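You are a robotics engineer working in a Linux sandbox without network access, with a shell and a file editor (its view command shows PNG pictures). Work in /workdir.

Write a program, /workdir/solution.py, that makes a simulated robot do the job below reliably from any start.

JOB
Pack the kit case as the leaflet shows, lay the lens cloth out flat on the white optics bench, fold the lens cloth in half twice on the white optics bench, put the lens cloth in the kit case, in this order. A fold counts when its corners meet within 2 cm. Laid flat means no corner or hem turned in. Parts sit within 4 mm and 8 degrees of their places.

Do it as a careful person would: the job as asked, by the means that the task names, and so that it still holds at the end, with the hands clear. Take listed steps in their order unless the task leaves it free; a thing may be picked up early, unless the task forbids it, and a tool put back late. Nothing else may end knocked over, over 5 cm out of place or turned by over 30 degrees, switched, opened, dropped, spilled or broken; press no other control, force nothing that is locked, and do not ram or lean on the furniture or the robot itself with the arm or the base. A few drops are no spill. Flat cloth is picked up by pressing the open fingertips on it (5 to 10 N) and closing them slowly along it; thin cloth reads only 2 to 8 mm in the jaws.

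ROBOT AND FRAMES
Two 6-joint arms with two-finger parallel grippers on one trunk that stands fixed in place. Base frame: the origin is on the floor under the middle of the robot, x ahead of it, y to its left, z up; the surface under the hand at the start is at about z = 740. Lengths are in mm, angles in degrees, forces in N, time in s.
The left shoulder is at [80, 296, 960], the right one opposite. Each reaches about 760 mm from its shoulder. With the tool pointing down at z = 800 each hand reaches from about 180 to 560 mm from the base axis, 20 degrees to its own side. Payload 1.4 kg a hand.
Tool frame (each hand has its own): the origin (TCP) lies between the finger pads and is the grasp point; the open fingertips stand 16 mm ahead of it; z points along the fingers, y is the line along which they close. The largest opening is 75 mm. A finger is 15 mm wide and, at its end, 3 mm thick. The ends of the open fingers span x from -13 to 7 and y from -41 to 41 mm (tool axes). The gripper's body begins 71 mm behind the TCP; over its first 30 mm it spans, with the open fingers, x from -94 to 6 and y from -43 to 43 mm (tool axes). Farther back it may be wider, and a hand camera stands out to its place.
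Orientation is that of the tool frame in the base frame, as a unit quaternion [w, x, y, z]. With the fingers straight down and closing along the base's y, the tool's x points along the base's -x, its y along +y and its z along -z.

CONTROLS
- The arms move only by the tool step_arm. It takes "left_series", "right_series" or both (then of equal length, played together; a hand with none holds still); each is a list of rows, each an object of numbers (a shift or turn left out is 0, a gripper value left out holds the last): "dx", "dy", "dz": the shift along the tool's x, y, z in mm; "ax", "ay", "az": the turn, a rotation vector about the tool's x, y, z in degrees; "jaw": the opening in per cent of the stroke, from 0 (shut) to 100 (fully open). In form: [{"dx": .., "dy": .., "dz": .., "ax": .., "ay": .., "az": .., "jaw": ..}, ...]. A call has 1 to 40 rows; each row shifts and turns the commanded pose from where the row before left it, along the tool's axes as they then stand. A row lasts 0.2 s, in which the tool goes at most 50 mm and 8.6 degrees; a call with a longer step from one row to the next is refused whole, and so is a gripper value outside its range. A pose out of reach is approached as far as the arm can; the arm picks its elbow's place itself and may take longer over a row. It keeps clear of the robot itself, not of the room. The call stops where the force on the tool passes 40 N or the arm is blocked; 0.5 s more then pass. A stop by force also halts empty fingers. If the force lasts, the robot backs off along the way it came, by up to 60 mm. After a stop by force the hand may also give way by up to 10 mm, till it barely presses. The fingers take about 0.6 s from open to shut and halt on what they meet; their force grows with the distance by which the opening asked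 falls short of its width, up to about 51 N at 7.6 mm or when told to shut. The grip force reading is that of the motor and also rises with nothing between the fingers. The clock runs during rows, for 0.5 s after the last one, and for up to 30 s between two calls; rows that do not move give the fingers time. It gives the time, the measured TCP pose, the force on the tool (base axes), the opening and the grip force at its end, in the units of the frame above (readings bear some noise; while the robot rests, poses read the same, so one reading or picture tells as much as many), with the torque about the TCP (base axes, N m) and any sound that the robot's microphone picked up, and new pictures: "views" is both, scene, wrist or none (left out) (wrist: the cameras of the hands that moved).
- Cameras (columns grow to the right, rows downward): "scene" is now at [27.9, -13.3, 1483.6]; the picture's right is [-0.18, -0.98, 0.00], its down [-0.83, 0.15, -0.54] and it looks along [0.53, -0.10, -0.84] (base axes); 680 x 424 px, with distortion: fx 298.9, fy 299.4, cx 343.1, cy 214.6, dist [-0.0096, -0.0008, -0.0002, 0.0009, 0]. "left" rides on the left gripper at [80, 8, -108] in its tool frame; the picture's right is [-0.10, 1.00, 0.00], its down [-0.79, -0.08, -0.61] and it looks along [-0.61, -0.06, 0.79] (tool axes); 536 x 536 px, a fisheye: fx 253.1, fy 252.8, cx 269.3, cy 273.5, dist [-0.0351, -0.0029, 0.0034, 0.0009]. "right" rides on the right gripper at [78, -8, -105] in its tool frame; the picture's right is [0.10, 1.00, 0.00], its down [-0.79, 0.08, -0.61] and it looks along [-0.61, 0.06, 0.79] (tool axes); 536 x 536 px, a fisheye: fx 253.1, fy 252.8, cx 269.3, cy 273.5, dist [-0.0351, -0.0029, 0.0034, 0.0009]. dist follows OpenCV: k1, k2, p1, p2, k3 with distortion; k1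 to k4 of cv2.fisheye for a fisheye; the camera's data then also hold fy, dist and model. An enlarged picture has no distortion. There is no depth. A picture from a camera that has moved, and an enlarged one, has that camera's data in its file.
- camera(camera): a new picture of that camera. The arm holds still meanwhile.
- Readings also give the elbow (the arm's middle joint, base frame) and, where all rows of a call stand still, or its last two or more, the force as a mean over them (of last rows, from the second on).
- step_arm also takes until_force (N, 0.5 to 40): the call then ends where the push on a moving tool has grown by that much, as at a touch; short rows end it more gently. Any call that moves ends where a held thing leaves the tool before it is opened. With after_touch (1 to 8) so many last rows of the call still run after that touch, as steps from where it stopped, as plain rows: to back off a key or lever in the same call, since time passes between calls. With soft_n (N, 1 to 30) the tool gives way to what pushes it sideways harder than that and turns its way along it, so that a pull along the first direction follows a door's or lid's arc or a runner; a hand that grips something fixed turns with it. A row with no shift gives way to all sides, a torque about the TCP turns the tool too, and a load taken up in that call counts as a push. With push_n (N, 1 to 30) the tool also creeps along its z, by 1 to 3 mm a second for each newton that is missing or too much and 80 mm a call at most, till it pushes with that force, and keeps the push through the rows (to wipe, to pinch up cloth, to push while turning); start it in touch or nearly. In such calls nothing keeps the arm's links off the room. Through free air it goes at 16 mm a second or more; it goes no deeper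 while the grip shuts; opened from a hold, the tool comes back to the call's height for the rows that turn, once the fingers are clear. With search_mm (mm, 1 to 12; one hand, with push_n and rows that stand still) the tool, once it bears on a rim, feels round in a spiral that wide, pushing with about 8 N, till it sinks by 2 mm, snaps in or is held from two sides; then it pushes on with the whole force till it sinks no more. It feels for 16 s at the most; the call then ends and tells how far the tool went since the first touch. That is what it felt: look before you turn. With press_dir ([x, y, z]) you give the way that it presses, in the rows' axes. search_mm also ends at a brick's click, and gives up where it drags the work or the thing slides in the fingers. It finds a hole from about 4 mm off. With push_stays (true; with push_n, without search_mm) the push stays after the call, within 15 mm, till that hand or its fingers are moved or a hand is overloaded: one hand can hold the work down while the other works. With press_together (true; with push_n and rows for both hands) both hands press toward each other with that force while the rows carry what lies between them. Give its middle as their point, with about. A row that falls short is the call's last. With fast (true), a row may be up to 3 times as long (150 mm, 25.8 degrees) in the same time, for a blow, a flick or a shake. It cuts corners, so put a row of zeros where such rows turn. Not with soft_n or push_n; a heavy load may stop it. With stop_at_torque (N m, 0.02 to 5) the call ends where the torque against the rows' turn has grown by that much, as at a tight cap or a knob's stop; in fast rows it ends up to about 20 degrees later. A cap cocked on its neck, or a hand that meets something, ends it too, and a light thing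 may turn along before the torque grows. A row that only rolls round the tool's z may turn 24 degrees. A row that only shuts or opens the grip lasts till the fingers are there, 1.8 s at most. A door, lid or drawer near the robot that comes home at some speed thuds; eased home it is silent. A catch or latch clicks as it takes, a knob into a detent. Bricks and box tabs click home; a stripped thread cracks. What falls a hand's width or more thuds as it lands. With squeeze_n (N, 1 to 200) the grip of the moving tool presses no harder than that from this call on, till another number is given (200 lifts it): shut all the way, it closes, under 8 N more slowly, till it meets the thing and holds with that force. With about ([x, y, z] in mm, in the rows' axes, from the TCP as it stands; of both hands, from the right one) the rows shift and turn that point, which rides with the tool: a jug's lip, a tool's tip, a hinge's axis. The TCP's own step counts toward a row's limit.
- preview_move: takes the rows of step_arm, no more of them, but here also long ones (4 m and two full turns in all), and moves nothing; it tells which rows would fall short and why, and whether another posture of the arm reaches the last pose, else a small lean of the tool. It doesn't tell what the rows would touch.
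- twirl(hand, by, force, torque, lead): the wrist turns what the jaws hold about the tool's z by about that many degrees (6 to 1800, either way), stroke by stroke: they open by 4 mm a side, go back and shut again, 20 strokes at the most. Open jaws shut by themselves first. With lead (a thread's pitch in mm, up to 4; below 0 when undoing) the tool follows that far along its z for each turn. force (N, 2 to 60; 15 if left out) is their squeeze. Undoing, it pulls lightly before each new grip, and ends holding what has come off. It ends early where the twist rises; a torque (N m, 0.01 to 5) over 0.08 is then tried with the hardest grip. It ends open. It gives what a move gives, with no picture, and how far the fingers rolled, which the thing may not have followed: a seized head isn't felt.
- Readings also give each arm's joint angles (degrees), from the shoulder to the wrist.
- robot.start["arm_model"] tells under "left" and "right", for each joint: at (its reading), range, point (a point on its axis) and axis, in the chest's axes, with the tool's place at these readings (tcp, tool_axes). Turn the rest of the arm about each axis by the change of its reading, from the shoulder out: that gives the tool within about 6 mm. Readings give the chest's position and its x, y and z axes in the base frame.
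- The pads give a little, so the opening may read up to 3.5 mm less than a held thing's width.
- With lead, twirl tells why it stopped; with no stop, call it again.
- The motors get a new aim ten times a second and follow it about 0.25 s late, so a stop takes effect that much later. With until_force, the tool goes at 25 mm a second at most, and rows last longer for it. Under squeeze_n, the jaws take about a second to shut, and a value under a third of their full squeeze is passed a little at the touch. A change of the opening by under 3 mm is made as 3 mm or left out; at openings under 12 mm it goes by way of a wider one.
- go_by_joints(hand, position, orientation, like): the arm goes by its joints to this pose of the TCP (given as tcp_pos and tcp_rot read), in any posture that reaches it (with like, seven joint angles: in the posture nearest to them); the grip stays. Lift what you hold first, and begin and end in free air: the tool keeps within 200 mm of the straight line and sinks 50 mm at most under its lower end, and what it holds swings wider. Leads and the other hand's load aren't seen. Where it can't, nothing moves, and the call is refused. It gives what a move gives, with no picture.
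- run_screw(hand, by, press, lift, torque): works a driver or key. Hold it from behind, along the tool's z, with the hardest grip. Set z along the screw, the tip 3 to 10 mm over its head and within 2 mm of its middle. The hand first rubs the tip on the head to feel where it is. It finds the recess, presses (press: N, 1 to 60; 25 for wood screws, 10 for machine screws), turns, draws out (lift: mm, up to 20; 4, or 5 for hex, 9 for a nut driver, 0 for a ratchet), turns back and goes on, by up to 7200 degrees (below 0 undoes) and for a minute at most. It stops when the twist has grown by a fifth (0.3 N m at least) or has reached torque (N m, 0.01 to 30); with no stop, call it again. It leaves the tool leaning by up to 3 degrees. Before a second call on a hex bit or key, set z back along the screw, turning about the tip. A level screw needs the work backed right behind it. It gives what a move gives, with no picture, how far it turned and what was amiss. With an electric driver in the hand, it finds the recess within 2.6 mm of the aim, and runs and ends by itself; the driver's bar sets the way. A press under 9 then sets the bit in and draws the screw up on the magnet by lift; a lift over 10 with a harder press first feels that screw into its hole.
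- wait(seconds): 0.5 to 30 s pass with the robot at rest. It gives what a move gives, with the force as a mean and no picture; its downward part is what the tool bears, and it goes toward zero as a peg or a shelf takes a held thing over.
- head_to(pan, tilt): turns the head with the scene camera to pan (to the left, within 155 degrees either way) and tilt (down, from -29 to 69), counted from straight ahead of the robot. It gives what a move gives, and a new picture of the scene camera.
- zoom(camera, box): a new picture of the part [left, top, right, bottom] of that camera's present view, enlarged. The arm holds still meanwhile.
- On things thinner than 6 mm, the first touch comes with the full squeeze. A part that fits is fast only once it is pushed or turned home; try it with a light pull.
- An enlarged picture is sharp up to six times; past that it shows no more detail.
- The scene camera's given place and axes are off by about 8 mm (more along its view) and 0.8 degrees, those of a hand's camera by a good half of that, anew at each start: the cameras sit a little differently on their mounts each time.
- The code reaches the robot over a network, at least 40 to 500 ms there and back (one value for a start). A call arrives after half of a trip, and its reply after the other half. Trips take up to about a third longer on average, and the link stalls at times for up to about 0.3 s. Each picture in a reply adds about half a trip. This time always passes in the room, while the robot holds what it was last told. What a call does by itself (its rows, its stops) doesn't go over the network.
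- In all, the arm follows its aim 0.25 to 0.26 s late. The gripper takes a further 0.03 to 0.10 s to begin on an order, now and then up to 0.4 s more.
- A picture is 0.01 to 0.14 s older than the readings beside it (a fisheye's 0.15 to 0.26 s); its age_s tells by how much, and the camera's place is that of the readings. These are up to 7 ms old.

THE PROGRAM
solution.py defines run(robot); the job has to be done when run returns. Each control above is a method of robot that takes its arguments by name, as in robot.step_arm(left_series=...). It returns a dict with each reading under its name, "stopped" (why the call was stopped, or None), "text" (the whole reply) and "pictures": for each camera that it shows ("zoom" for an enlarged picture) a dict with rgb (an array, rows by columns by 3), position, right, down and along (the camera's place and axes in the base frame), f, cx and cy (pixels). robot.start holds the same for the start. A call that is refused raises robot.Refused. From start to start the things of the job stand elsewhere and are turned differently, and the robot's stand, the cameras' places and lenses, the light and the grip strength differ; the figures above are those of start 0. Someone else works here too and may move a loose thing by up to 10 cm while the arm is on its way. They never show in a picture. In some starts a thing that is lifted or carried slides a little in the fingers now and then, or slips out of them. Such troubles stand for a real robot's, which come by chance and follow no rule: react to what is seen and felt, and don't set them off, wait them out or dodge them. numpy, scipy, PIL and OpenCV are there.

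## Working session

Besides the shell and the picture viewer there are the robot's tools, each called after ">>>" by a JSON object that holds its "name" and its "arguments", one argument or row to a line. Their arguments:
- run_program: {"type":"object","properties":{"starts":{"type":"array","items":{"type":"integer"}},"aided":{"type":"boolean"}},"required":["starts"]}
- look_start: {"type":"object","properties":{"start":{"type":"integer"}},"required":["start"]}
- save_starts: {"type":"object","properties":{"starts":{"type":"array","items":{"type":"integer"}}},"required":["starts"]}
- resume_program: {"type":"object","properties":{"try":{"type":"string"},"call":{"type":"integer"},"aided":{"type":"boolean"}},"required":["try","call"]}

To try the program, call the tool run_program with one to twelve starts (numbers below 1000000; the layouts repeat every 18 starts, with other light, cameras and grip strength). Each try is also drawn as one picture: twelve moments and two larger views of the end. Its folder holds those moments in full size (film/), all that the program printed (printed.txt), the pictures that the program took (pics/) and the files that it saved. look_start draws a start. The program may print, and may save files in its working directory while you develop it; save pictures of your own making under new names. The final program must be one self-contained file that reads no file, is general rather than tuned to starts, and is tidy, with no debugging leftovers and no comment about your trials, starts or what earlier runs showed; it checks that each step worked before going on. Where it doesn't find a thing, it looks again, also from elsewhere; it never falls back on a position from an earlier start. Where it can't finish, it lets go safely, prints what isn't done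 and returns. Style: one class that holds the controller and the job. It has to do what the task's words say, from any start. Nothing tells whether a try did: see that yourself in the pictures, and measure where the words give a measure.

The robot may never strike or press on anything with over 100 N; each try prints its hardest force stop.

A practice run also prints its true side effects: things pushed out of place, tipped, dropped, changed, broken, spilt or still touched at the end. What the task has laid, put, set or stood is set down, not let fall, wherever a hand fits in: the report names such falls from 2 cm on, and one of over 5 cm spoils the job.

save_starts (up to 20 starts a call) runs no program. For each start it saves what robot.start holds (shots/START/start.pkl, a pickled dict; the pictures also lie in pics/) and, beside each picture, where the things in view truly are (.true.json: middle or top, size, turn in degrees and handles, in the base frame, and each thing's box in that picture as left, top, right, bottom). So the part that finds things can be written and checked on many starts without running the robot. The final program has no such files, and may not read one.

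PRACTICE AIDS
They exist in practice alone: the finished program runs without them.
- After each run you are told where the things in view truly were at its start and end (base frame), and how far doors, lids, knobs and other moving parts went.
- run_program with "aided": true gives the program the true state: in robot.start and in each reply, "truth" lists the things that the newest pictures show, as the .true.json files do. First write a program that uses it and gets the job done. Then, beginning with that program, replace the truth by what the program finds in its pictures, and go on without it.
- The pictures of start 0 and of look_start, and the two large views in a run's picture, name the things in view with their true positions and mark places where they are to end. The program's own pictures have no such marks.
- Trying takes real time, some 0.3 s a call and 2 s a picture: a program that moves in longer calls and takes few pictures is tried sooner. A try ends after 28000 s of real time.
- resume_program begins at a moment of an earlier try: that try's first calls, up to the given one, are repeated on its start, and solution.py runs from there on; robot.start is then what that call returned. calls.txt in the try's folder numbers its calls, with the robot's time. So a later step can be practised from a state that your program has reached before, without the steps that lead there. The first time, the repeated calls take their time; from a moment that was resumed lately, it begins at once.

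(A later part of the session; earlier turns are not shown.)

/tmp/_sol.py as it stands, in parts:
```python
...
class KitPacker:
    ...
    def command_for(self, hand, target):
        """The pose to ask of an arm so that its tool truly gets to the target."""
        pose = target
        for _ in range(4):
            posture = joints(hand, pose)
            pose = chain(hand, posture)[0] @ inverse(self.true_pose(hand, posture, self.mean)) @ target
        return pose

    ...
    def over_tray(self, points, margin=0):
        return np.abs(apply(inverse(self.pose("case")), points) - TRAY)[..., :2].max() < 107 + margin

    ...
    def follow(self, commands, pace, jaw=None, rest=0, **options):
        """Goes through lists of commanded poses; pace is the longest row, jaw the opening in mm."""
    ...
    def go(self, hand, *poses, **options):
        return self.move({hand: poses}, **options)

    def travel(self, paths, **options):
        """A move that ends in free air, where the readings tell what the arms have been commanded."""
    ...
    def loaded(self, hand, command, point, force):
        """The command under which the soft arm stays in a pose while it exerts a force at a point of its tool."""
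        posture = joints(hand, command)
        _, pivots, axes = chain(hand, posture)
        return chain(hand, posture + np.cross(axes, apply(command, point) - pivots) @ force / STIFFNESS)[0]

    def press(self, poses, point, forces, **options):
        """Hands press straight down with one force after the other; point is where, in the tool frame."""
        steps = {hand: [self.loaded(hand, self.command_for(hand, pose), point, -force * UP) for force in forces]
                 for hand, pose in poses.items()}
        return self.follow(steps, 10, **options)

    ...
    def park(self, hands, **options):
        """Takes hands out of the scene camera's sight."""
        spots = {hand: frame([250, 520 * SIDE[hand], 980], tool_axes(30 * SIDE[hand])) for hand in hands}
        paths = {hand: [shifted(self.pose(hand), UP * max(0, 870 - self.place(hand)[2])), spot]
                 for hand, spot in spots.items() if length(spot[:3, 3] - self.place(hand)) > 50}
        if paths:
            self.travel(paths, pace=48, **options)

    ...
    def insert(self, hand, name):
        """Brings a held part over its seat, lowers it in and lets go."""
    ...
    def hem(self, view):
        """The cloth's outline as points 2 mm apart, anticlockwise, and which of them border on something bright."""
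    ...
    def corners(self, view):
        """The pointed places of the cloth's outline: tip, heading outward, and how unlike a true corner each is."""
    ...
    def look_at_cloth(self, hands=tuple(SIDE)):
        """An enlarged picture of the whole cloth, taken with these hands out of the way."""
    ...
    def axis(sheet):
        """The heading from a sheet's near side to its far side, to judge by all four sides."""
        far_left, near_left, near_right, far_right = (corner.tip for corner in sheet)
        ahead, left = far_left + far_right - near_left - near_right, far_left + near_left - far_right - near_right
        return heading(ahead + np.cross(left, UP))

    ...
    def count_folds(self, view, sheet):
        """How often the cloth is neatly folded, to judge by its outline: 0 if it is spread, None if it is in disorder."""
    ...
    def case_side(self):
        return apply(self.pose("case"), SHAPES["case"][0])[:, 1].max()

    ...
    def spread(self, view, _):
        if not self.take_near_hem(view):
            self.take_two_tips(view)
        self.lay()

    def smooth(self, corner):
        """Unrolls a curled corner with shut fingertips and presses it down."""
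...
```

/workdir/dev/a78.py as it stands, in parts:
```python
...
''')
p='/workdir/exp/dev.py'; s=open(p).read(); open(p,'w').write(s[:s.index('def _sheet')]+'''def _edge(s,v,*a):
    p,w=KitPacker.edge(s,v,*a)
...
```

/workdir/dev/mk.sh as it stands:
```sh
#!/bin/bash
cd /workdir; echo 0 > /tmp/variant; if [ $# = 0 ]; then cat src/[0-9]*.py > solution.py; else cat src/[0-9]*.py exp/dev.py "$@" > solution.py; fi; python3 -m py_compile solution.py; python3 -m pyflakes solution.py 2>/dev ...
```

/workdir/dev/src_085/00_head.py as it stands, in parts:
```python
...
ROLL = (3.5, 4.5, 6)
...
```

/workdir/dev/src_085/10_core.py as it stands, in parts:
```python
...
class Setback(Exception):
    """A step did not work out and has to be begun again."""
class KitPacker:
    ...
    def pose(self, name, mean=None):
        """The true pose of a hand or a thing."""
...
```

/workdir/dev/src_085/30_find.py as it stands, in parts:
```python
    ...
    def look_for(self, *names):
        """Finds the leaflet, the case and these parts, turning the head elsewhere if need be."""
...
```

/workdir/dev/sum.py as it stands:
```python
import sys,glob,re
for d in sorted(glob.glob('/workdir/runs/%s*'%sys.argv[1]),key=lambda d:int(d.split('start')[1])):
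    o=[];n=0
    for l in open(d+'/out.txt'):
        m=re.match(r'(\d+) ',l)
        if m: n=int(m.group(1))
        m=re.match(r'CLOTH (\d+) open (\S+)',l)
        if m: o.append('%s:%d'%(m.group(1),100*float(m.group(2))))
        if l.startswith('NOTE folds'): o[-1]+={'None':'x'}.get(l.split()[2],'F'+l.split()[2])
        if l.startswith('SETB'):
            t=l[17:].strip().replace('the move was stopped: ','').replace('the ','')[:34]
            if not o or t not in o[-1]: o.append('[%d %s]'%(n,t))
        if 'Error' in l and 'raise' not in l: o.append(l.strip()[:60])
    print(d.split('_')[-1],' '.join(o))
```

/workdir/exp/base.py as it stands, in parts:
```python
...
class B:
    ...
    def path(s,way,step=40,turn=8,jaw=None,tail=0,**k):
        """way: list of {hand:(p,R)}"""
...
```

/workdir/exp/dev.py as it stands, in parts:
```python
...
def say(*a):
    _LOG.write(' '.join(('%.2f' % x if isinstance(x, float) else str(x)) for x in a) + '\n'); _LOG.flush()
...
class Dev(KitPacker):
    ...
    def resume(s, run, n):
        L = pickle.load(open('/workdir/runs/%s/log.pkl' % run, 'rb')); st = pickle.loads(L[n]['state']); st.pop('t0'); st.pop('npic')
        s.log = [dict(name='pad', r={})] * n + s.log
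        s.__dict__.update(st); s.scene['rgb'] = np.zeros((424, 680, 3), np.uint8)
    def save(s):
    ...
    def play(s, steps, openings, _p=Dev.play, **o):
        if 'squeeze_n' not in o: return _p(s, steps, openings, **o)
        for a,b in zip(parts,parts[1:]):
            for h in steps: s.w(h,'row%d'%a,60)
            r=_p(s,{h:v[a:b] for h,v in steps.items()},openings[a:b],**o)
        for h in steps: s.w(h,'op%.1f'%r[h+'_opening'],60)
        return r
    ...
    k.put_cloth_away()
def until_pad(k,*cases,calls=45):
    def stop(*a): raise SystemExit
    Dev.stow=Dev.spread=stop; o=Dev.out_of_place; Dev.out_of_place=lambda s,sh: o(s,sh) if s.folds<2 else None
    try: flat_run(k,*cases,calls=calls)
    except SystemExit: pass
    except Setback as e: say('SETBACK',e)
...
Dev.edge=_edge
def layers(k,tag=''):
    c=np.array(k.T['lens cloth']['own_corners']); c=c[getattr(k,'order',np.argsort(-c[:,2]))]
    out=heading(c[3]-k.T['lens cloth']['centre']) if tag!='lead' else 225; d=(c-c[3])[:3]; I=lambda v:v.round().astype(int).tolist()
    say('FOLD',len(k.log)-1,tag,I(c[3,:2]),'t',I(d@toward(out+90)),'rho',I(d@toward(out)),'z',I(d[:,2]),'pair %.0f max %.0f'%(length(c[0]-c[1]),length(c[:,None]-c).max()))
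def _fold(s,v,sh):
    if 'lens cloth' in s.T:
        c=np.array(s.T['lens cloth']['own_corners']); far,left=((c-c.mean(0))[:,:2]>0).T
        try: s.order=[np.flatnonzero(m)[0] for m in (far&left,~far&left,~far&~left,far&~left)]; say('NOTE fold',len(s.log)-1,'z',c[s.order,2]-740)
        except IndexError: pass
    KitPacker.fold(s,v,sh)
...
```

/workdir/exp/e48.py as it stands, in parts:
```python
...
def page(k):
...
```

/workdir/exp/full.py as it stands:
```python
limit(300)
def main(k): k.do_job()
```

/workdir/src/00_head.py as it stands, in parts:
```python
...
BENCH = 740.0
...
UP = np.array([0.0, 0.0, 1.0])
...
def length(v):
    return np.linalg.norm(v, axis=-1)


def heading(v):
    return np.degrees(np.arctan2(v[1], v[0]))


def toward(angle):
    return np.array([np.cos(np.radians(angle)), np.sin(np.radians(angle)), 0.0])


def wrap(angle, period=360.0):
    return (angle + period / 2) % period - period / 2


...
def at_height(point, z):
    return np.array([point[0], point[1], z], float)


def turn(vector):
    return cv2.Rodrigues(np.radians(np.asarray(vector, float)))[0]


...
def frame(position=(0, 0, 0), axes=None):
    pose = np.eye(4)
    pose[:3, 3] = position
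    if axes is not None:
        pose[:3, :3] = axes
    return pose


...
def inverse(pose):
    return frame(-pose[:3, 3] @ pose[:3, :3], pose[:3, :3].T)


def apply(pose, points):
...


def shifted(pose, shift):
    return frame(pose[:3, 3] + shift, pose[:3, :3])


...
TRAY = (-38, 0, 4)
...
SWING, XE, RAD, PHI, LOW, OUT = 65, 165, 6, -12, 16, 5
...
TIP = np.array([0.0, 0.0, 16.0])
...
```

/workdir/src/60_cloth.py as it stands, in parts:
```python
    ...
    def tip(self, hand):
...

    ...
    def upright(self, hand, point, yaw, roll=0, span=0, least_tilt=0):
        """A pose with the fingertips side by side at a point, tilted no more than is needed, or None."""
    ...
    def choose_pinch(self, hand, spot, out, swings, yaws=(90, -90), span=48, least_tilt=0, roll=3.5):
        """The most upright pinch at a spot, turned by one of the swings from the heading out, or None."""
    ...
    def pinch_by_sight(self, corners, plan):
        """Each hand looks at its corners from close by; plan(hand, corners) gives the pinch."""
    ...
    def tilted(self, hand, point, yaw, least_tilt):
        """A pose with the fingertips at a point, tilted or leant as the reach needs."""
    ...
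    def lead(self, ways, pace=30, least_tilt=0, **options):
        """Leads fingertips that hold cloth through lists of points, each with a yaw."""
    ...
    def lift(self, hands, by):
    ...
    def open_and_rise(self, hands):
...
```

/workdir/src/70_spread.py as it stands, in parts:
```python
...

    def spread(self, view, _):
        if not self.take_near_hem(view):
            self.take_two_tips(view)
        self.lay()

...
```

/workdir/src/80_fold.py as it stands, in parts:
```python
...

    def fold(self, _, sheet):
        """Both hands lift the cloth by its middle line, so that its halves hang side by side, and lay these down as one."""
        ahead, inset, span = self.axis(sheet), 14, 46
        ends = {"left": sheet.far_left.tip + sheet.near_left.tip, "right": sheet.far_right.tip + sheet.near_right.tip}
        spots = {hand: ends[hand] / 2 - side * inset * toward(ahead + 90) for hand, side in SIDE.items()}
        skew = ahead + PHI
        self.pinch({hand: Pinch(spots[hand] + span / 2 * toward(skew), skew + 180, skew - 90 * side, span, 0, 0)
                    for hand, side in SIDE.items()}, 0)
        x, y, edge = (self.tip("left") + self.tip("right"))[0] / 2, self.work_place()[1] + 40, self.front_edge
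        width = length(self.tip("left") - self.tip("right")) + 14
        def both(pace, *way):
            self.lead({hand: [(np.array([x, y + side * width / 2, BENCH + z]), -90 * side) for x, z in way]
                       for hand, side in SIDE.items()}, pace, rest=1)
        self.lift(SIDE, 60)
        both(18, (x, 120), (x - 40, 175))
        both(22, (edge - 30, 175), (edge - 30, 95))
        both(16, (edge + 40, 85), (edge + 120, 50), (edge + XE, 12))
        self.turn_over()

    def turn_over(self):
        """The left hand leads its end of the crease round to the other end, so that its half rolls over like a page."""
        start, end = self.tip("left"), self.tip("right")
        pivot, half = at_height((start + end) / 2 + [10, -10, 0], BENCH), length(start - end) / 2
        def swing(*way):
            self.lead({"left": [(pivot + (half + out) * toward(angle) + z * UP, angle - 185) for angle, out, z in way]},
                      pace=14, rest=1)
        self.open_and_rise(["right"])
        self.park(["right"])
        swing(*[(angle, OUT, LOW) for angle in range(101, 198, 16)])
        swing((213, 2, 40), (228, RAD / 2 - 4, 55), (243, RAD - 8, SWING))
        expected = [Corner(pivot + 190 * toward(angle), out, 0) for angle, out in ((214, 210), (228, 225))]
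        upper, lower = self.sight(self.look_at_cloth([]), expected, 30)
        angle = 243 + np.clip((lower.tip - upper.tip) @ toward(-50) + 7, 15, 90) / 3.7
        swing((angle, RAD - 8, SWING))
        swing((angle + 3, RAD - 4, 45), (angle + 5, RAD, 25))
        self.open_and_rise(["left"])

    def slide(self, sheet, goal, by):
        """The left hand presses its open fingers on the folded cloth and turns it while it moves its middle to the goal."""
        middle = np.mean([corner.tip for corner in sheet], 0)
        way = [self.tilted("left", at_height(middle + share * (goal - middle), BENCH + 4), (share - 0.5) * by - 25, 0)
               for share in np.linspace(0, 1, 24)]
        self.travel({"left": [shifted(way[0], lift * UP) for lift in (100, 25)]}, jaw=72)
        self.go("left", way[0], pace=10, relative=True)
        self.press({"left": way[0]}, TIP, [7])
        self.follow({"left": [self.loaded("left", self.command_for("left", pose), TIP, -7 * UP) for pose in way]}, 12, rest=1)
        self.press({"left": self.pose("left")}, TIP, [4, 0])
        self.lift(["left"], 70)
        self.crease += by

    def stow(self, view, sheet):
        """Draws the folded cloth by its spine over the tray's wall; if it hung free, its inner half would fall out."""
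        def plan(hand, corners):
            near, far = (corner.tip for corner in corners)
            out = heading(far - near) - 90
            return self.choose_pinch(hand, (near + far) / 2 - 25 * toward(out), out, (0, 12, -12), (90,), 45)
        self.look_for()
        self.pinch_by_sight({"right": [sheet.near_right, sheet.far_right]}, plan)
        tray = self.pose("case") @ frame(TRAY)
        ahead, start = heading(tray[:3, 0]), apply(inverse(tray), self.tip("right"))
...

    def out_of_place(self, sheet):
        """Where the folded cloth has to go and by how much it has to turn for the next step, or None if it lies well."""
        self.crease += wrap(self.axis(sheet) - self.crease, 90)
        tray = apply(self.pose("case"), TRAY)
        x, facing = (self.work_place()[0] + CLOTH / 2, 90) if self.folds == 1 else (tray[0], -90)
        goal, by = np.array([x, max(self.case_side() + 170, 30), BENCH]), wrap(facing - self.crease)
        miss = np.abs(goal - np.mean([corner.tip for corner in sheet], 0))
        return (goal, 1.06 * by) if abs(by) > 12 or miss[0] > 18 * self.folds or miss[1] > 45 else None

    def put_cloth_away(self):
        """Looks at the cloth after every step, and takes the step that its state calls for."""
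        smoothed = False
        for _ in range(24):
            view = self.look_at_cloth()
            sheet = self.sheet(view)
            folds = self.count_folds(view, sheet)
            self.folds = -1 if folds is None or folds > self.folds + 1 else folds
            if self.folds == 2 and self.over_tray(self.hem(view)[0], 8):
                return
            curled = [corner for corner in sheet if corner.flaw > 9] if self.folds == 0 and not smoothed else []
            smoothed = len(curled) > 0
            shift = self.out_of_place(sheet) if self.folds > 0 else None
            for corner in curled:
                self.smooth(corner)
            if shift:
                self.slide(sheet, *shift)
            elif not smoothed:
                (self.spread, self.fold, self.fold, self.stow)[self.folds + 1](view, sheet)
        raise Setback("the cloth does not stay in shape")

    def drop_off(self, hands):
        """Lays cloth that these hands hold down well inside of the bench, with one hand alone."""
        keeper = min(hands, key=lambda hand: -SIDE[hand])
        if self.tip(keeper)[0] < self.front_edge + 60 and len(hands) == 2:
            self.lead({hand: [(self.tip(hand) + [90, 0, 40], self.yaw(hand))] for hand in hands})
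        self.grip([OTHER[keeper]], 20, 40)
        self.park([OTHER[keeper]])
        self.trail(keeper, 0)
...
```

View /workdir/dev/m.png

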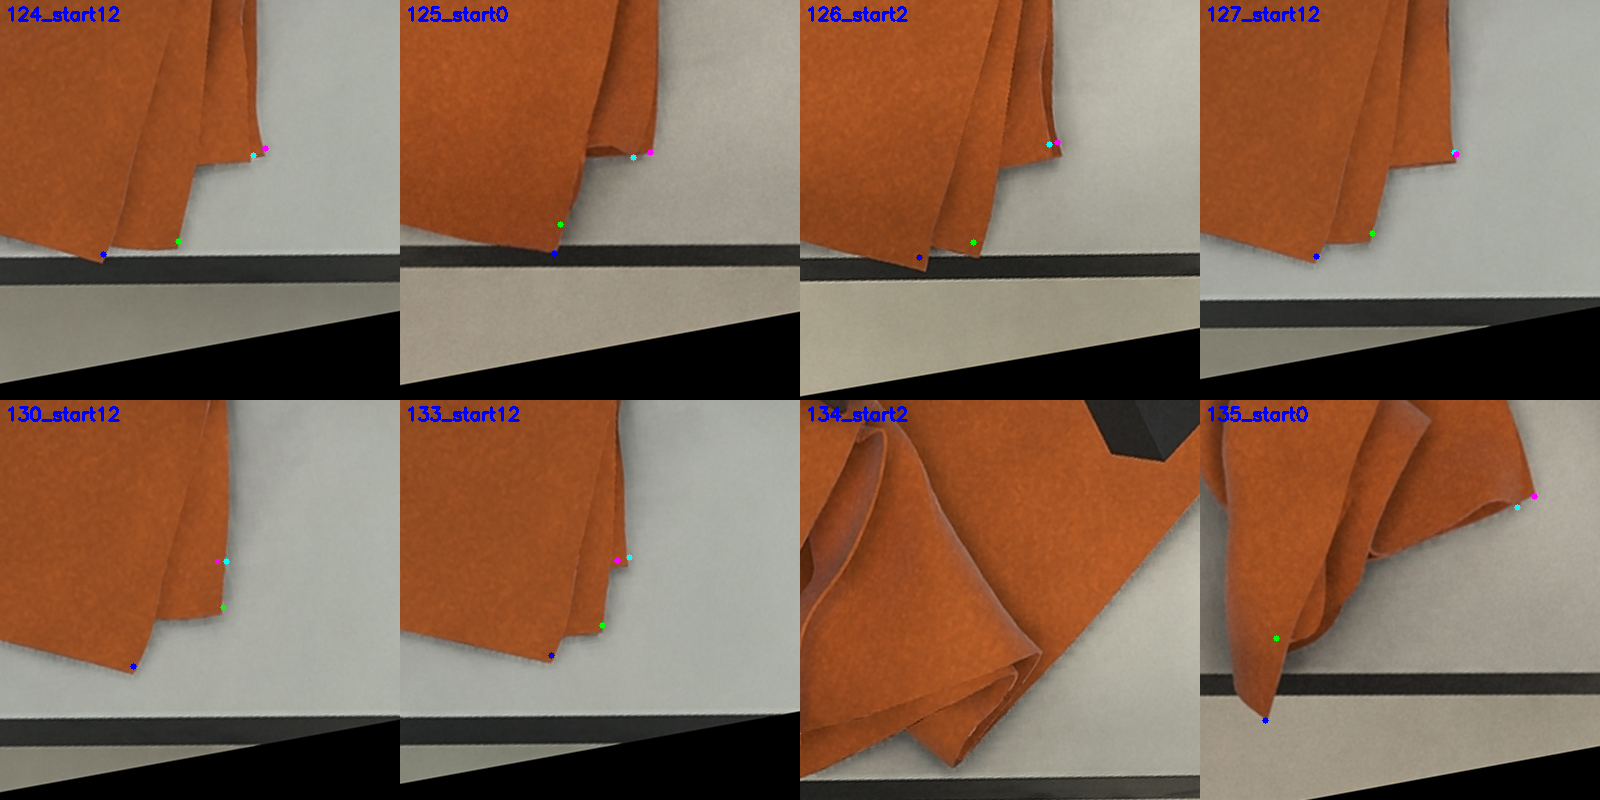

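```bash
cd /workdir && cp -r src dev/src_139 && cat > /tmp/e.py <<'E'
import sys; sys.path.insert(0,'/workdir/dev'); from ed import *
M('turn_over','''
    def turn_over(self):
        """The left hand leads its end of the crease round to the other end, so that its half rolls over like a page.

        The page's loose corner trails behind the hand, so it is watched till it lies over the corner below.
        """
        start, end = self.tip("left"), self.tip("right")
        pivot, half = at_height((start + end) / 2 + [10, -7, 0], BENCH), length(start - end) / 2
        def swing(*way):
            self.lead({"left": [(pivot + (half + out) * toward(angle) + z * UP, angle - 185) for angle, out, z in way]},
                      pace=14, rest=1)
        def outermost(out):
            points = self.hem(self.look_at_cloth([]))[0]
            return points[np.argmax(points @ toward(out))]
        self.open_and_rise(["right"])
        self.park(["right"])
        swing(*[(angle, 0, 45) for angle in (101, 117, 133)], *[(angle, 2, 25) for angle in (149, 165, 181, 197)])
        swing((213, 2, 40), (228, -1, 55))
        lower, angle = outermost(250), 243
        for short in (22, 10):
            swing((angle, -2, 67))
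            angle += np.clip((lower - outermost(190)) @ toward(-47) - short, 0, 60) / 3.7
        swing((angle, -2, 67), (angle + 3, 2, 45), (angle + 5, 6, 25))
        self.open_and_rise(["left"])
        self.spine = 45

    def tighten(self, sheet):
        """One fingertip holds the lower layers down at their edge while the other draws the top layer up to it."""
        ahead, roll = self.axis(sheet), ROLL
        pin = at_height(sheet.near_right.tip + 18 * toward(ahead) + 6 * toward(ahead + 90), BENCH + 3)
        openings = np.array([44, 40, 36, 32, 32]) - np.array([0, 1, 2, 3, 3]) * MORE
        way = [self.upright("right", pin + (span / 2 + 1) * (toward(ahead + 90) + np.radians(roll) * UP),
                            ahead, roll, span) for span in openings]
        if any(pose is None for pose in way):
            return
        self.travel({"right": [shifted(way[0], lift * UP) for lift in (100, 25)]}, jaw=openings[0])
        self.go("right", way[0], pace=8, relative=True)
        self.press({"right": way[0]}, TIP, [3])
        self.play({"right": [self.loaded("right", self.command_for("right", pose), TIP, -3 * UP) for pose in way]},
                  openings, squeeze_n=200)
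        self.lift(["right"], 70)
''')
M('slide','''
    def slide(self, middle, goal, by):
        """The left hand presses its open fingers on the folded cloth and turns it while it moves its middle to the goal."""
        by = np.clip(by / 0.87, -156, 156)
        way = [self.tilted("left", at_height(middle + share * (goal - middle), BENCH + 4), (share - 0.5) * by - 25, 0)
               for share in np.linspace(0, 1, 24)]
        self.travel({"left": [shifted(way[0], lift * UP) for lift in (100, 25)]}, jaw=72)
        self.go("left", way[0], pace=10, relative=True)
        self.press({"left": way[0]}, TIP, [7])
        yaw = self.yaw("left")
        self.follow({"left": [self.loaded("left", self.command_for("left", pose), TIP, -7 * UP) for pose in way]}, 12, rest=1)
        self.spine += 0.87 * wrap(self.yaw("left") - yaw)
        self.press({"left": self.pose("left")}, TIP, [4, 0])
        self.lift(["left"], 70)
''')
M('stow','''
    def stow(self, corner, tray):
        """Draws the folded cloth by its closed corner over the tray's wall; if it hung free, its layers would part."""
        def plan(hand, corners):
            return self.choose_pinch(hand, corners[0].tip - 28 * toward(corner.out), corner.out, (0, 12, -12), (90,))
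        self.pinch_by_sight({"right": [corner]}, plan)
        ahead, start = heading(tray[:3, 0]), apply(inverse(tray), self.tip("right"))
        way = [((0, 240, 22), 0), ((0, 185, 40), 0), ((0, 150, 75), 0), ((0, 80, 85), 0), ((0, 40, 80), 0),
               ((-10, 0, 65), -10), ((-35, -35, 45), -25), ((-62, -62, 18), -40)]
        self.lift(["right"], 12)
        self.lead({"right": [(apply(tray, point), ahead + yaw) for point, yaw in way if point[1] < start[1] - 10]}, pace=18)
        self.open_and_rise(["right"])
''')
M('out_of_place','''
    def bring_in(self, sheet):
        """Stows the folded cloth, or first slides it beside the tray, with its closed corner toward it."""
        self.look_for()
        tray, middle = self.pose("case") @ frame(TRAY), np.mean([corner.tip for corner in sheet], 0)
        self.spine += wrap(self.axis(sheet) + 45 - self.spine, 90)
        goal, by = np.array([tray[0, 3], max(self.case_side() + 170, 0), BENCH]), wrap(-90 - self.spine)
        if abs(by) > 15 or (np.abs(goal - middle)[:2] > (35, 55)).any():
            self.slide(middle, goal, by)
        else:
            self.stow(min(sheet, key=lambda corner: corner.tip[1]), tray)
''')
M('put_cloth_away','''
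    def put_cloth_away(self):
        """Looks at the cloth after every step, and takes the step that its state calls for."""
        touched_up = False
        for _ in range(24):
            view = self.look_at_cloth()
            sheet = self.sheet(view)
            folds = self.count_folds(view, sheet)
            if folds == 2 and self.spine is not None:
                if self.over_tray(self.hem(view)[0], 8):
                    return
                if self.loose:
                    self.loose = False
                    self.tighten(sheet)
                else:
                    self.bring_in(sheet)
                continue
            self.spine, self.loose = None, True
            curled = [corner for corner in sheet if corner.flaw > 9 and folds == 0 and not touched_up]
            touched_up = len(curled) > 0
            for corner in curled:
                self.smooth(corner)
            if folds != 0:
                self.spread(view)
            elif not curled:
                self.fold(sheet)
        raise Setback("the cloth does not stay in shape")
''')
S('def fold(self, _, sheet)','def fold(self, sheet)','def spread(self, view, _)','def spread(self, view)')
M('edge','')
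E
python3 /tmp/e.py; grep -n "crease\|self.folds\|SWING" src/00_head.py src/10_core.py; grep -n "def look_for" -A22 src/30_find.py
```

```text
src/00_head.py:152:SWING, XE, RAD, PHI, LOW, OUT = 65, 165, 6, -12, 16, 5
src/10_core.py:19:        self.folds, self.lays, self.crease = -1, 0, 180
74:    def look_for(self, *names):
75-        """Finds the leaflet, the case and these parts, turning the head elsewhere if need be."""
76-        self.park(SIDE)
77-        missing = ["case", *names]
78-        for aside in (0, -250, 250, -100):
79-            self.face([480, aside, BENCH])
80-            leaflet, fit = self.find_pattern(LEAFLET_PRINT, 298 * LEAFLET_SLOPE + [0, 210, 0], -LEAFLET_SLOPE)
81-            if fit > 0.6:
82-                self.leaflet = leaflet
83-            if self.leaflet is not None and self.find_case():
84-                missing = [name for name in missing if name != "case" and not self.find_part(name)]
85-            if not missing:
86-                return
87-        raise Setback("not found: " + ", ".join(missing))
88-
89-    def survey(self):
90-        """Finds all things and learns the errors of both arms."""
91-        self.look_for(*PARTS)
92-        for hand in SIDE:
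93-            self.park(set(SIDE) - {hand})
94-            self.calibrate(hand)
95-        self.look_for()
96-        self.front_edge = self.find_front_edge()
```

```bash
cd /workdir && cat > /tmp/e.py <<'E'
import sys; sys.path.insert(0,'/workdir/dev'); from ed import *
S('SWING, XE, RAD, PHI, LOW, OUT = 65, 165, 6, -12, 16, 5','XE, PHI, ROLL, MORE = 165, -10, 3, 0','self.folds, self.lays, self.crease = -1, 0, 180','self.lays, self.spine, self.loose = 0, None, True')
p='/workdir/exp/dev.py'; s=open(p).read()
a=s.index('def until_pad'); b=s.index('def layers'); s=s[:a]+s[b:]
s=s.replace("s.__dict__.update(st);","s.__dict__.update(st); s.turning=0;")
a=s.index('def layers'); b=s.index('def _fold')
s=s[:a]+'''def layers(k,tag=''):
    c=np.array(k.T['lens cloth']['own_corners']); c=c[getattr(k,'order',np.argsort(-c[:,2]))]
    out=heading(c.mean(0)-k.T['lens cloth']['centre']) if tag!='lead' else 225; d=(c-c[3])[:3]@turn((out-225)*UP); I=lambda v:' '.join('%d'%x for x in v.round())
    say('FOLD' if tag!='lead' else 'TURN',len(k.log)-1,tag,I(c[3,:2]),'| x',I(d[:,0]),'| y',I(d[:,1]),'| z',I(d[:,2]),'| pair %.0f max %.0f'%(length(c[0]-c[1]),length(c[:,None]-c).max()))
'''+s[b:]
s+='''
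for _n in ('tighten','slide','stow','spread','smooth'):
    def _f(s,*a,_o=getattr(Dev,_n),_n=_n): say('STEP',len(s.log)-1,_n); return _o(s,*a)
    setattr(Dev,_n,_f)
'''
open(p,'w').write(s)
p='/workdir/dev/sum.py'; s=open(p).read()
s=s.replace("        if l.startswith('SETB')","        if l.startswith('FOLD '): o[-1]+='(%s/%s)'%(l.split()[-3],l.split()[-1])\n        if l.startswith('STEP') and 'spread' not in l: o.append(l.split()[2][:3])\n        if 'Done: spr' in l: o.append('DONE')\n        if l.startswith('SETB')")
open(p,'w').write(s)
E
python3 /tmp/e.py; printf 'limit(330)\ndef main(k): k.do_job()\n' > exp/full.py; dev/mk.sh exp/full.py
```

```text
(no output)
```

>>> {"name": "run_program", "arguments": {
  "starts": [36,37,38,39,40,41,42,43,45,46,49,52],
  "aided": true
}}

```text
start 36: the program ran to its end; ended at 763 s after 331 calls; force stops 0; side effects: lens cloth is still touched; picture: runs/140_start36/film.png
truly, at the start (base frame, mm): vision camera middle [560.0, 79.0, 765.0], turned -160.0 degrees; camera lens middle [351.0, 141.0, 765.0], turned 131.0 degrees; dust cap middle [464.0, 131.0, 748.0], turned 33.0 degrees; lens cap middle [443.0, -41.0, 748.0], turned -111.0 degrees; lens cloth middle [498.0, 399.0, 759.0], its own corners [[455.0, 454.0, 741.0], [518.0, 403.0, 741.0], [588.0, 308.0, 741.0], [580.0, 405.0, 742.0]], 20% lying open; white optics bench top [555.0, 120.0, 740.0], turned -90.0 degrees; kit case top [410.0, -205.0, 744.0], turned -90.0 degrees; kit case middle [448.0, -205.0, 757.0], turned -90.0 degrees
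truly, at the end (base frame, mm): vision camera middle [556.0, -152.0, 769.0], turned 179.0 degrees; camera lens middle [557.0, -259.0, 769.0], turned 70.0 degrees; dust cap middle [556.0, -152.0, 798.0], turned 5.0 degrees; lens cap middle [557.0, -259.0, 796.0], turned -171.0 degrees; lens cloth middle [389.0, 240.0, 750.0], its own corners [[383.0, 403.0, 813.0], [354.0, 197.0, 762.0], [363.0, 76.0, 745.0], [532.0, 210.0, 741.0]], 49% lying open; white optics bench top [555.0, 120.0, 740.0], turned -90.0 degrees; kit case top [410.0, -205.0, 744.0], turned -90.0 degrees; kit case middle [448.0, -205.0, 757.0], turned -90.0 degrees; leaflet middle [717.0, 151.0, 873.0], turned -95.0 degrees

start 37: the program ran to its end; ended at 718 s after 327 calls; force stops 0; side effects: none; picture: runs/140_start37/film.png
truly, at the start (base frame, mm): vision camera middle [482.0, -136.0, 765.0], turned 140.0 degrees; camera lens middle [545.0, -20.0, 765.0], turned -37.0 degrees; dust cap middle [380.0, -102.0, 748.0], turned 70.0 degrees; lens cap middle [686.0, -204.0, 748.0], turned 78.0 degrees; lens cloth middle [482.0, 329.0, 760.0], its own corners [[452.0, 390.0, 741.0], [506.0, 338.0, 747.0], [555.0, 216.0, 741.0], [546.0, 269.0, 744.0]], 21% lying open; white optics bench top [605.0, -30.0, 740.0], turned -90.0 degrees; kit case top [460.0, -355.0, 744.0], turned -90.0 degrees; kit case middle [498.0, -355.0, 757.0], turned -90.0 degrees; leaflet middle [737.0, 77.0, 873.0], turned -85.0 degrees
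truly, at the end (base frame, mm): vision camera middle [607.0, -302.0, 769.0], turned 91.0 degrees; camera lens middle [606.0, -409.0, 769.0], turned -82.0 degrees; dust cap middle [607.0, -302.0, 799.0], turned 40.0 degrees; lens cap middle [606.0, -409.0, 796.0], turned 63.0 degrees; lens cloth middle [460.0, 137.0, 741.0], its own corners [[308.0, 279.0, 744.0], [318.0, -12.0, 745.0], [609.0, -7.0, 744.0], [599.0, 286.0, 741.0]], 100% lying open; white optics bench top [605.0, -30.0, 740.0], turned -90.0 degrees; kit case top [460.0, -355.0, 744.0], turned -90.0 degrees; kit case middle [498.0, -355.0, 757.0], turned -90.0 degrees

start 38: the program ran to its end; ended at 741 s after 330 calls; force stops 0; side effects: lens cloth is still touched; picture: runs/140_start38/film.png
truly, at the start (base frame, mm): vision camera middle [576.0, -184.0, 765.0], turned -124.0 degrees; camera lens middle [466.0, -75.0, 765.0], turned 121.0 degrees; dust cap middle [387.0, -229.0, 748.0], turned 40.0 degrees; lens cap middle [566.0, -73.0, 748.0], turned -89.0 degrees; lens cloth middle [431.0, 240.0, 763.0], its own corners [[408.0, 292.0, 741.0], [462.0, 242.0, 741.0], [488.0, 109.0, 741.0], [409.0, 245.0, 786.0]], 20% lying open; white optics bench top [555.0, -80.0, 740.0], turned -90.0 degrees; kit case top [410.0, -405.0, 744.0], turned -90.0 degrees; kit case middle [448.0, -405.0, 757.0], turned -90.0 degrees; leaflet middle [758.0, -183.0, 873.0], turned -89.0 degrees
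truly, at the end (base frame, mm): vision camera middle [555.0, -351.0, 769.0], turned -180.0 degrees; camera lens middle [556.0, -459.0, 769.0], turned 75.0 degrees; dust cap middle [555.0, -351.0, 798.0], turned 25.0 degrees; lens cap middle [556.0, -459.0, 796.0], turned -134.0 degrees; lens cloth middle [413.0, 115.0, 753.0], its own corners [[408.0, 265.0, 826.0], [476.0, 87.0, 761.0], [430.0, -74.0, 741.0], [355.0, 112.0, 743.0]], 45% lying open; white optics bench top [555.0, -80.0, 740.0], turned -90.0 degrees; kit case top [410.0, -405.0, 744.0], turned -90.0 degrees

start 39: the program ran to its end; ended at 785 s after 330 calls; force stops 0; side effects: lens cloth is still touched; picture: runs/140_start39/film.png
truly, at the start (base frame, mm): vision camera middle [490.0, -162.0, 765.0], turned -165.0 degrees; camera lens middle [558.0, -208.0, 765.0], turned -121.0 degrees; dust cap middle [407.0, -228.0, 748.0], turned -48.0 degrees; lens cap middle [318.0, -38.0, 748.0], turned -152.0 degrees; lens cloth middle [425.0, 165.0, 761.0], its own corners [[428.0, 253.0, 741.0], [430.0, 167.0, 741.0], [432.0, 23.0, 741.0], [465.0, 186.0, 772.0]], 20% lying open; white optics bench top [555.0, -80.0, 740.0], turned -90.0 degrees; kit case top [410.0, -405.0, 744.0], turned -90.0 degrees; kit case middle [448.0, -405.0, 757.0], turned -90.0 degrees; leaflet middle [721.0, -88.0, 873.0], turned -94.0 degrees
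truly, at the end (base frame, mm): vision camera middle [555.0, -352.0, 769.0], turned 180.0 degrees; camera lens middle [556.0, -459.0, 769.0], turned -150.0 degrees; dust cap middle [555.0, -352.0, 798.0], turned -62.0 degrees; lens cap middle [556.0, -459.0, 796.0], turned 149.0 degrees; lens cloth middle [400.0, 181.0, 760.0], its own corners [[367.0, 71.0, 741.0], [438.0, 43.0, 758.0], [348.0, 146.0, 779.0], [294.0, 265.0, 757.0]], 35% lying open; kit case top [410.0, -405.0, 744.0], turned -90.0 degrees; leaflet middle [721.0, -88.0, 873.0], turned -94.0 degrees

start 40: the program ran to its end; ended at 435 s after 301 calls; force stops 0; side effects: none; picture: runs/140_start40/film.png
truly, at the start (base frame, mm): vision camera middle [477.0, -101.0, 765.0], turned 147.0 degrees; camera lens middle [536.0, 35.0, 765.0], turned -97.0 degrees; dust cap middle [482.0, 60.0, 748.0], turned -76.0 degrees; lens cap middle [574.0, -24.0, 748.0], turned 88.0 degrees; lens cloth middle [486.0, 295.0, 760.0], its own corners [[434.0, 344.0, 741.0], [494.0, 303.0, 741.0], [594.0, 205.0, 741.0], [458.0, 271.0, 774.0]], 19% lying open; white optics bench top [555.0, 70.0, 740.0], turned -90.0 degrees; kit case top [410.0, -255.0, 744.0], turned -90.0 degrees; kit case middle [448.0, -255.0, 757.0], turned -90.0 degrees
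truly, at the end (base frame, mm): vision camera middle [556.0, -203.0, 769.0], turned 90.0 degrees; camera lens middle [556.0, -310.0, 769.0], turned -127.0 degrees; dust cap middle [547.0, -204.0, 800.0], turned -110.0 degrees; lens cap middle [574.0, -24.0, 748.0], turned 88.0 degrees; lens cloth middle [486.0, 295.0, 760.0], its own corners [[434.0, 344.0, 741.0], [494.0, 303.0, 741.0], [594.0, 205.0, 741.0], [458.0, 271.0, 774.0]], 19% lying open; white optics bench top [555.0, 70.0, 740.0], turned -90.0 degrees; kit case top [410.0, -255.0, 744.0], turned -90.0 degrees; kit case middle [448.0, -255.0, 757.0], turned -90.0 degrees

start 41: the program ran to its end; ended at 279 s after 232 calls; force stops 0; side effects: none; picture: runs/140_start41/film.png
truly, at the start (base frame, mm): vision camera middle [475.0, -211.0, 765.0], turned -106.0 degrees; camera lens middle [523.0, -100.0, 765.0], turned -37.0 degrees; dust cap middle [416.0, -83.0, 748.0], turned -168.0 degrees; lens cap middle [610.0, -145.0, 748.0], turned 8.0 degrees; lens cloth middle [503.0, 167.0, 760.0], its own corners [[509.0, 248.0, 741.0], [516.0, 155.0, 741.0], [483.0, 16.0, 741.0], [534.0, 175.0, 784.0]], 20% lying open; white optics bench top [555.0, -80.0, 740.0], turned -90.0 degrees; kit case top [410.0, -405.0, 744.0], turned -90.0 degrees; kit case middle [448.0, -405.0, 757.0], turned -90.0 degrees
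truly, at the end (base frame, mm): vision camera middle [556.0, -351.0, 769.0], turned -90.0 degrees; camera lens middle [556.0, -459.0, 769.0], turned -83.0 degrees; dust cap middle [548.0, -317.0, 774.0], turned -57.0 degrees; lens cap middle [610.0, -145.0, 748.0], turned 8.0 degrees; lens cloth middle [503.0, 167.0, 760.0], its own corners [[509.0, 248.0, 741.0], [516.0, 155.0, 741.0], [483.0, 16.0, 741.0], [534.0, 175.0, 784.0]], 20% lying open; white optics bench top [555.0, -80.0, 740.0], turned -90.0 degrees; kit case top [410.0, -405.0, 744.0], turned -90.0 degrees; kit case middle [448.0, -405.0, 757.0], turned -90.0 degrees

start 42: the program ran to its end; ended at 693 s after 330 calls; force stops 1, the hardest at 40 N; side effects: lens cloth is still touched; picture: runs/140_start42/film.png
truly, at the start (base frame, mm): vision camera middle [491.0, -123.0, 765.0], turned -29.0 degrees; camera lens middle [322.0, -232.0, 765.0], turned 62.0 degrees; dust cap middle [586.0, -213.0, 748.0], turned 26.0 degrees; lens cap middle [570.0, -135.0, 748.0], turned 40.0 degrees; lens cloth middle [485.0, 167.0, 759.0], its own corners [[481.0, 245.0, 741.0], [503.0, 156.0, 741.0], [509.0, 32.0, 751.0], [555.0, 118.0, 743.0]], 21% lying open; white optics bench top [555.0, -130.0, 740.0], turned -90.0 degrees; kit case top [410.0, -455.0, 744.0], turned -90.0 degrees; kit case middle [448.0, -455.0, 757.0], turned -90.0 degrees
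truly, at the end (base frame, mm): vision camera middle [556.0, -401.0, 769.0], turned -90.0 degrees; camera lens middle [556.0, -509.0, 769.0], turned 29.0 degrees; dust cap middle [556.0, -401.0, 799.0], turned -2.0 degrees; lens cap middle [555.0, -509.0, 797.0], turned -5.0 degrees; lens cloth middle [328.0, 132.0, 960.0], its own corners [[319.0, 306.0, 857.0], [347.0, 213.0, 1002.0], [328.0, -33.0, 1055.0], [327.0, 44.0, 808.0]], 13% lying open; white optics bench top [555.0, -130.0, 740.0], turned -90.0 degrees; kit case top [410.0, -455.0, 744.0], turned -90.0 degrees

start 43: the program ran to its end; ended at 707 s after 330 calls; force stops 0; side effects: lens cloth is still touched; picture: runs/140_start43/film.png
truly, at the start (base frame, mm): vision camera middle [530.0, -49.0, 765.0], turned -51.0 degrees; camera lens middle [507.0, 56.0, 765.0], turned 70.0 degrees; dust cap middle [471.0, -36.0, 748.0], turned 99.0 degrees; lens cap middle [395.0, -24.0, 748.0], turned -153.0 degrees; lens cloth middle [546.0, 426.0, 757.0], its own corners [[537.0, 491.0, 741.0], [550.0, 400.0, 741.0], [563.0, 292.0, 741.0], [617.0, 371.0, 742.0]], 21% lying open; white optics bench top [605.0, 70.0, 740.0], turned -90.0 degrees; kit case top [460.0, -255.0, 744.0], turned -90.0 degrees; kit case middle [498.0, -255.0, 757.0], turned -90.0 degrees
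truly, at the end (base frame, mm): vision camera middle [606.0, -202.0, 769.0], turned -90.0 degrees; camera lens middle [607.0, -309.0, 769.0], turned 25.0 degrees; dust cap middle [606.0, -202.0, 798.0], turned 84.0 degrees; lens cap middle [607.0, -309.0, 796.0], turned 160.0 degrees; lens cloth middle [419.0, 25.0, 748.0], its own corners [[572.0, 58.0, 743.0], [424.0, -134.0, 791.0], [460.0, 120.0, 743.0], [359.0, 146.0, 764.0]], 55% lying open; white optics bench top [605.0, 70.0, 740.0], turned -90.0 degrees; kit case top [460.0, -255.0, 744.0], turned -90.0 degrees; leaflet middle [796.0, 112.0, 873.0], turned -93.0 degrees; kit case middle [498.0, -255.0, 757.0], turned -90.0 degrees

start 45: the program ran to its end; ended at 636 s after 310 calls; force stops 0; side effects: none; picture: runs/140_start45/film.png
truly, at the start (base frame, mm): vision camera middle [506.0, -152.0, 765.0], turned -113.0 degrees; camera lens middle [562.0, -63.0, 765.0], turned -42.0 degrees; dust cap middle [381.0, -68.0, 748.0], turned 40.0 degrees; lens cap middle [483.0, 11.0, 748.0], turned 77.0 degrees; lens cloth middle [430.0, 273.0, 758.0], its own corners [[401.0, 336.0, 741.0], [459.0, 271.0, 741.0], [494.0, 141.0, 741.0], [393.0, 274.0, 777.0]], 22% lying open; white optics bench top [555.0, 20.0, 740.0], turned -90.0 degrees; kit case top [410.0, -305.0, 744.0], turned -90.0 degrees; kit case middle [448.0, -305.0, 757.0], turned -90.0 degrees; leaflet middle [725.0, 111.0, 873.0], turned -89.0 degrees
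truly, at the end (base frame, mm): vision camera middle [556.0, -251.0, 769.0], turned -90.0 degrees; camera lens middle [555.0, -359.0, 769.0], turned -72.0 degrees; dust cap middle [556.0, -251.0, 798.0], turned -2.0 degrees; lens cap middle [555.0, -359.0, 796.0], turned 32.0 degrees; lens cloth middle [429.0, 194.0, 750.0], its own corners [[469.0, 74.0, 746.0], [466.0, 167.0, 741.0], [392.0, 365.0, 747.0], [357.0, 119.0, 741.0]], 37% lying open; white optics bench top [555.0, 20.0, 740.0], turned -90.0 degrees; kit case top [410.0, -305.0, 744.0], turned -90.0 degrees; kit case middle [448.0, -305.0, 757.0], turned -90.0 degrees

start 46: the program ran to its end; ended at 739 s after 332 calls; force stops 0; side effects: lens cloth is still touched; picture: runs/140_start46/film.png
truly, at the start (base frame, mm): vision camera middle [395.0, 115.0, 765.0], turned 153.0 degrees; camera lens middle [563.0, 64.0, 765.0], turned 145.0 degrees; dust cap middle [386.0, -39.0, 748.0], turned 63.0 degrees; lens cap middle [534.0, 147.0, 748.0], turned 178.0 degrees; lens cloth middle [489.0, 441.0, 756.0], its own corners [[441.0, 500.0, 741.0], [511.0, 438.0, 741.0], [606.0, 343.0, 741.0], [467.0, 455.0, 776.0]], 21% lying open; white optics bench top [555.0, 120.0, 740.0], turned -90.0 degrees; kit case top [410.0, -205.0, 744.0], turned -90.0 degrees; kit case middle [448.0, -205.0, 757.0], turned -90.0 degrees
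truly, at the end (base frame, mm): vision camera middle [556.0, -152.0, 769.0], turned 90.0 degrees; camera lens middle [555.0, -259.0, 769.0], turned 115.0 degrees; dust cap middle [556.0, -152.0, 798.0], turned 32.0 degrees; lens cap middle [555.0, -259.0, 796.0], turned 133.0 degrees; lens cloth middle [335.0, 140.0, 990.0], its own corners [[269.0, 248.0, 976.0], [335.0, 191.0, 912.0], [333.0, -27.0, 1074.0], [336.0, 96.0, 845.0]], 15% lying open; white optics bench top [555.0, 120.0, 740.0], turned -90.0 degrees; kit case top [410.0, -205.0, 744.0], turned -90.0 degrees; kit case middle [448.0, -205.0, 757.0], turned -90.0 degrees

start 49: the program ran to its end; ended at 795 s after 330 calls; force stops 0; side effects: lens cloth is still touched; picture: runs/140_start49/film.png
truly, at the start (base frame, mm): vision camera middle [451.0, -237.0, 765.0], turned -73.0 degrees; camera lens middle [380.0, -245.0, 765.0], turned -162.0 degrees; dust cap middle [465.0, -158.0, 748.0], turned 168.0 degrees; lens cap middle [382.0, -180.0, 748.0], turned 158.0 degrees; lens cloth middle [371.0, 186.0, 755.0], its own corners [[370.0, 250.0, 741.0], [405.0, 178.0, 741.0], [428.0, 51.0, 741.0], [263.0, 132.0, 741.0]], 29% lying open; white optics bench top [505.0, -80.0, 740.0], turned -90.0 degrees; kit case top [360.0, -405.0, 744.0], turned -90.0 degrees; kit case middle [398.0, -405.0, 757.0], turned -90.0 degrees; leaflet middle [673.0, -49.0, 873.0], turned -85.0 degrees
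truly, at the end (base frame, mm): camera lens middle [505.0, -459.0, 769.0], turned -178.0 degrees; dust cap middle [505.0, -351.0, 798.0], turned 139.0 degrees; lens cap middle [505.0, -459.0, 796.0], turned 127.0 degrees; lens cloth middle [380.0, 195.0, 758.0], its own corners [[478.0, 78.0, 741.0], [311.0, 287.0, 767.0], [414.0, 208.0, 743.0], [283.0, 61.0, 753.0]], 43% lying open; white optics bench top [505.0, -80.0, 740.0], turned -90.0 degrees; kit case top [360.0, -405.0, 744.0], turned -90.0 degrees; leaflet middle [673.0, -49.0, 873.0], turned -85.0 degrees; kit case middle [398.0, -405.0, 757.0], turned -90.0 degrees

start 52: the program ran to its end; ended at 297 s after 154 calls; force stops 0; side effects: lens cloth on the floor; picture: runs/140_start52/film.png
truly, at the start (base frame, mm): vision camera middle [501.0, -34.0, 765.0], turned 82.0 degrees; camera lens middle [541.0, 19.0, 765.0], turned -179.0 degrees; dust cap middle [417.0, -28.0, 748.0], turned -109.0 degrees; lens cap middle [355.0, -81.0, 748.0], turned 161.0 degrees; lens cloth middle [556.0, 366.0, 761.0], its own corners [[543.0, 429.0, 741.0], [580.0, 357.0, 741.0], [588.0, 234.0, 741.0], [608.0, 293.0, 762.0]], 20% lying open; white optics bench top [605.0, 70.0, 740.0], turned -90.0 degrees; kit case top [460.0, -255.0, 744.0], turned -90.0 degrees; leaflet middle [706.0, 94.0, 873.0], turned -87.0 degrees; kit case middle [498.0, -255.0, 757.0], turned -90.0 degrees
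truly, at the end (base frame, mm): vision camera middle [606.0, -202.0, 769.0], turned 90.0 degrees; camera lens middle [606.0, -309.0, 769.0], turned 151.0 degrees; dust cap middle [606.0, -202.0, 798.0], turned -124.0 degrees; lens cap middle [606.0, -309.0, 796.0], turned 130.0 degrees; lens cloth middle [221.0, 529.0, 16.0], its own corners [[252.0, 658.0, 1.0], [120.0, 514.0, 4.0], [321.0, 536.0, 1.0], [146.0, 496.0, 17.0]], 31% lying open; white optics bench top [605.0, 70.0, 740.0], turned -90.0 degrees; kit case top [460.0, -255.0, 744.0], turned -90.0 degrees
```

```bash
cd /workdir && python3 dev/sum.py 140
```

```text
start36 110:20x 120:28 [130 out of reach] 142:36x 152:54 [164 out of reach] 176:65x [187 out of reach] 199:40x 209:52 [220 out of reach] 232:54x 242:41 [246 row 1 steps farther than a row can] 257:48x 267:41 [277 out of reach] 289:40x 299:35 [305 stopped in row 4 (right hand): hel] 316:41x 326:48 SystemError: enough
start37 148:21x 158:38 173:50x 183:42 199:84x 214:82x 230:92x 247:88x 263:90x 280:89x 296:92x 312:87x 327:100F0 TypeError: _fold() missing 1 required positional argument: '
start38 101:20x 111:41 [121 out of reach] 135:44x 145:42 150:43 [161 out of reach] 173:51x 183:46 [193 out of reach] 205:40x 215:50 [226 out of reach] 238:44x 248:27 [272 out of reach] 284:34x [302 fingers did not get hold of cloth] 307:32x 318:47 SystemError: enough
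start39 94:20x 110:28 [120 out of reach] 134:35x 144:37 [152 out of reach] 166:42x 176:48 [186 out of reach] 198:41x 208:52 [228 out of reach] 240:65x [259 fingers did not get hold of cloth] 270:40x 286:39 [297 out of reach] 309:32x 326:35 SystemError: enough
start40 [24 camera is not where it was] [97 dust cap is not in its seat] [128 not found: dust cap]
start41 [77 dust cap is not in its seat] [100 not found: dust cap]
start42 [40 lens is not where it was] 166:21x 176:42 [186 out of reach] 200:37x 210:34 [220 out of reach] 232:28x 242:48 [252 out of reach] 264:43x 280:41 [290 out of reach] 304:44x 322:46 SystemError: enough
start43 105:21x 115:56 132:76x [149 out of reach] 161:43x 171:31 187:49x 197:31 [209 out of reach] 221:35x 231:31 248:82x [258 out of reach] 270:45x 280:43 295:67x [314 fingers did not get hold of cloth] 325:54x SystemError: enough
start45 99:22x 109:41 [119 out of reach] 133:55x 143:50 [161 out of reach] 173:53x 183:39 [195 out of reach] 207:34x 217:34 [240 out of reach] 252:44x [259 cloth slipped out of fingers] [260 stopped in row 9 (left hand): held] 263:23x 273:36 [277 row 1 steps farther than a row can] 288:56x [299 out of reach]
start46 103:21x 113:28 [122 out of reach] 134:42x 144:45 [154 out of reach] 166:37x 176:43 [186 out of reach] 198:47x 208:37 [212 row 1 steps farther than a row can] 223:44x 233:35 [243 out of reach] 255:38x 265:31 [276 out of reach] 288:39x 298:50 [302 row 1 steps farther than a row can] 313:51x 323:37 SystemError: enough
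start49 97:28x 107:38 [117 out of reach] 131:38x 141:40 [151 out of reach] 163:45x 173:43 [184 out of reach] 196:35x 206:30 [226 out of reach] 240:40x 250:43 [260 out of reach] 272:44x 283:35 [300 out of reach] 312:34x 323:43 SystemError: enough
start52 105:20x [112 cloth slipped out of fingers] 115:11x [133 fingers did not get hold of cloth] [139 cloth is not in sight]
```

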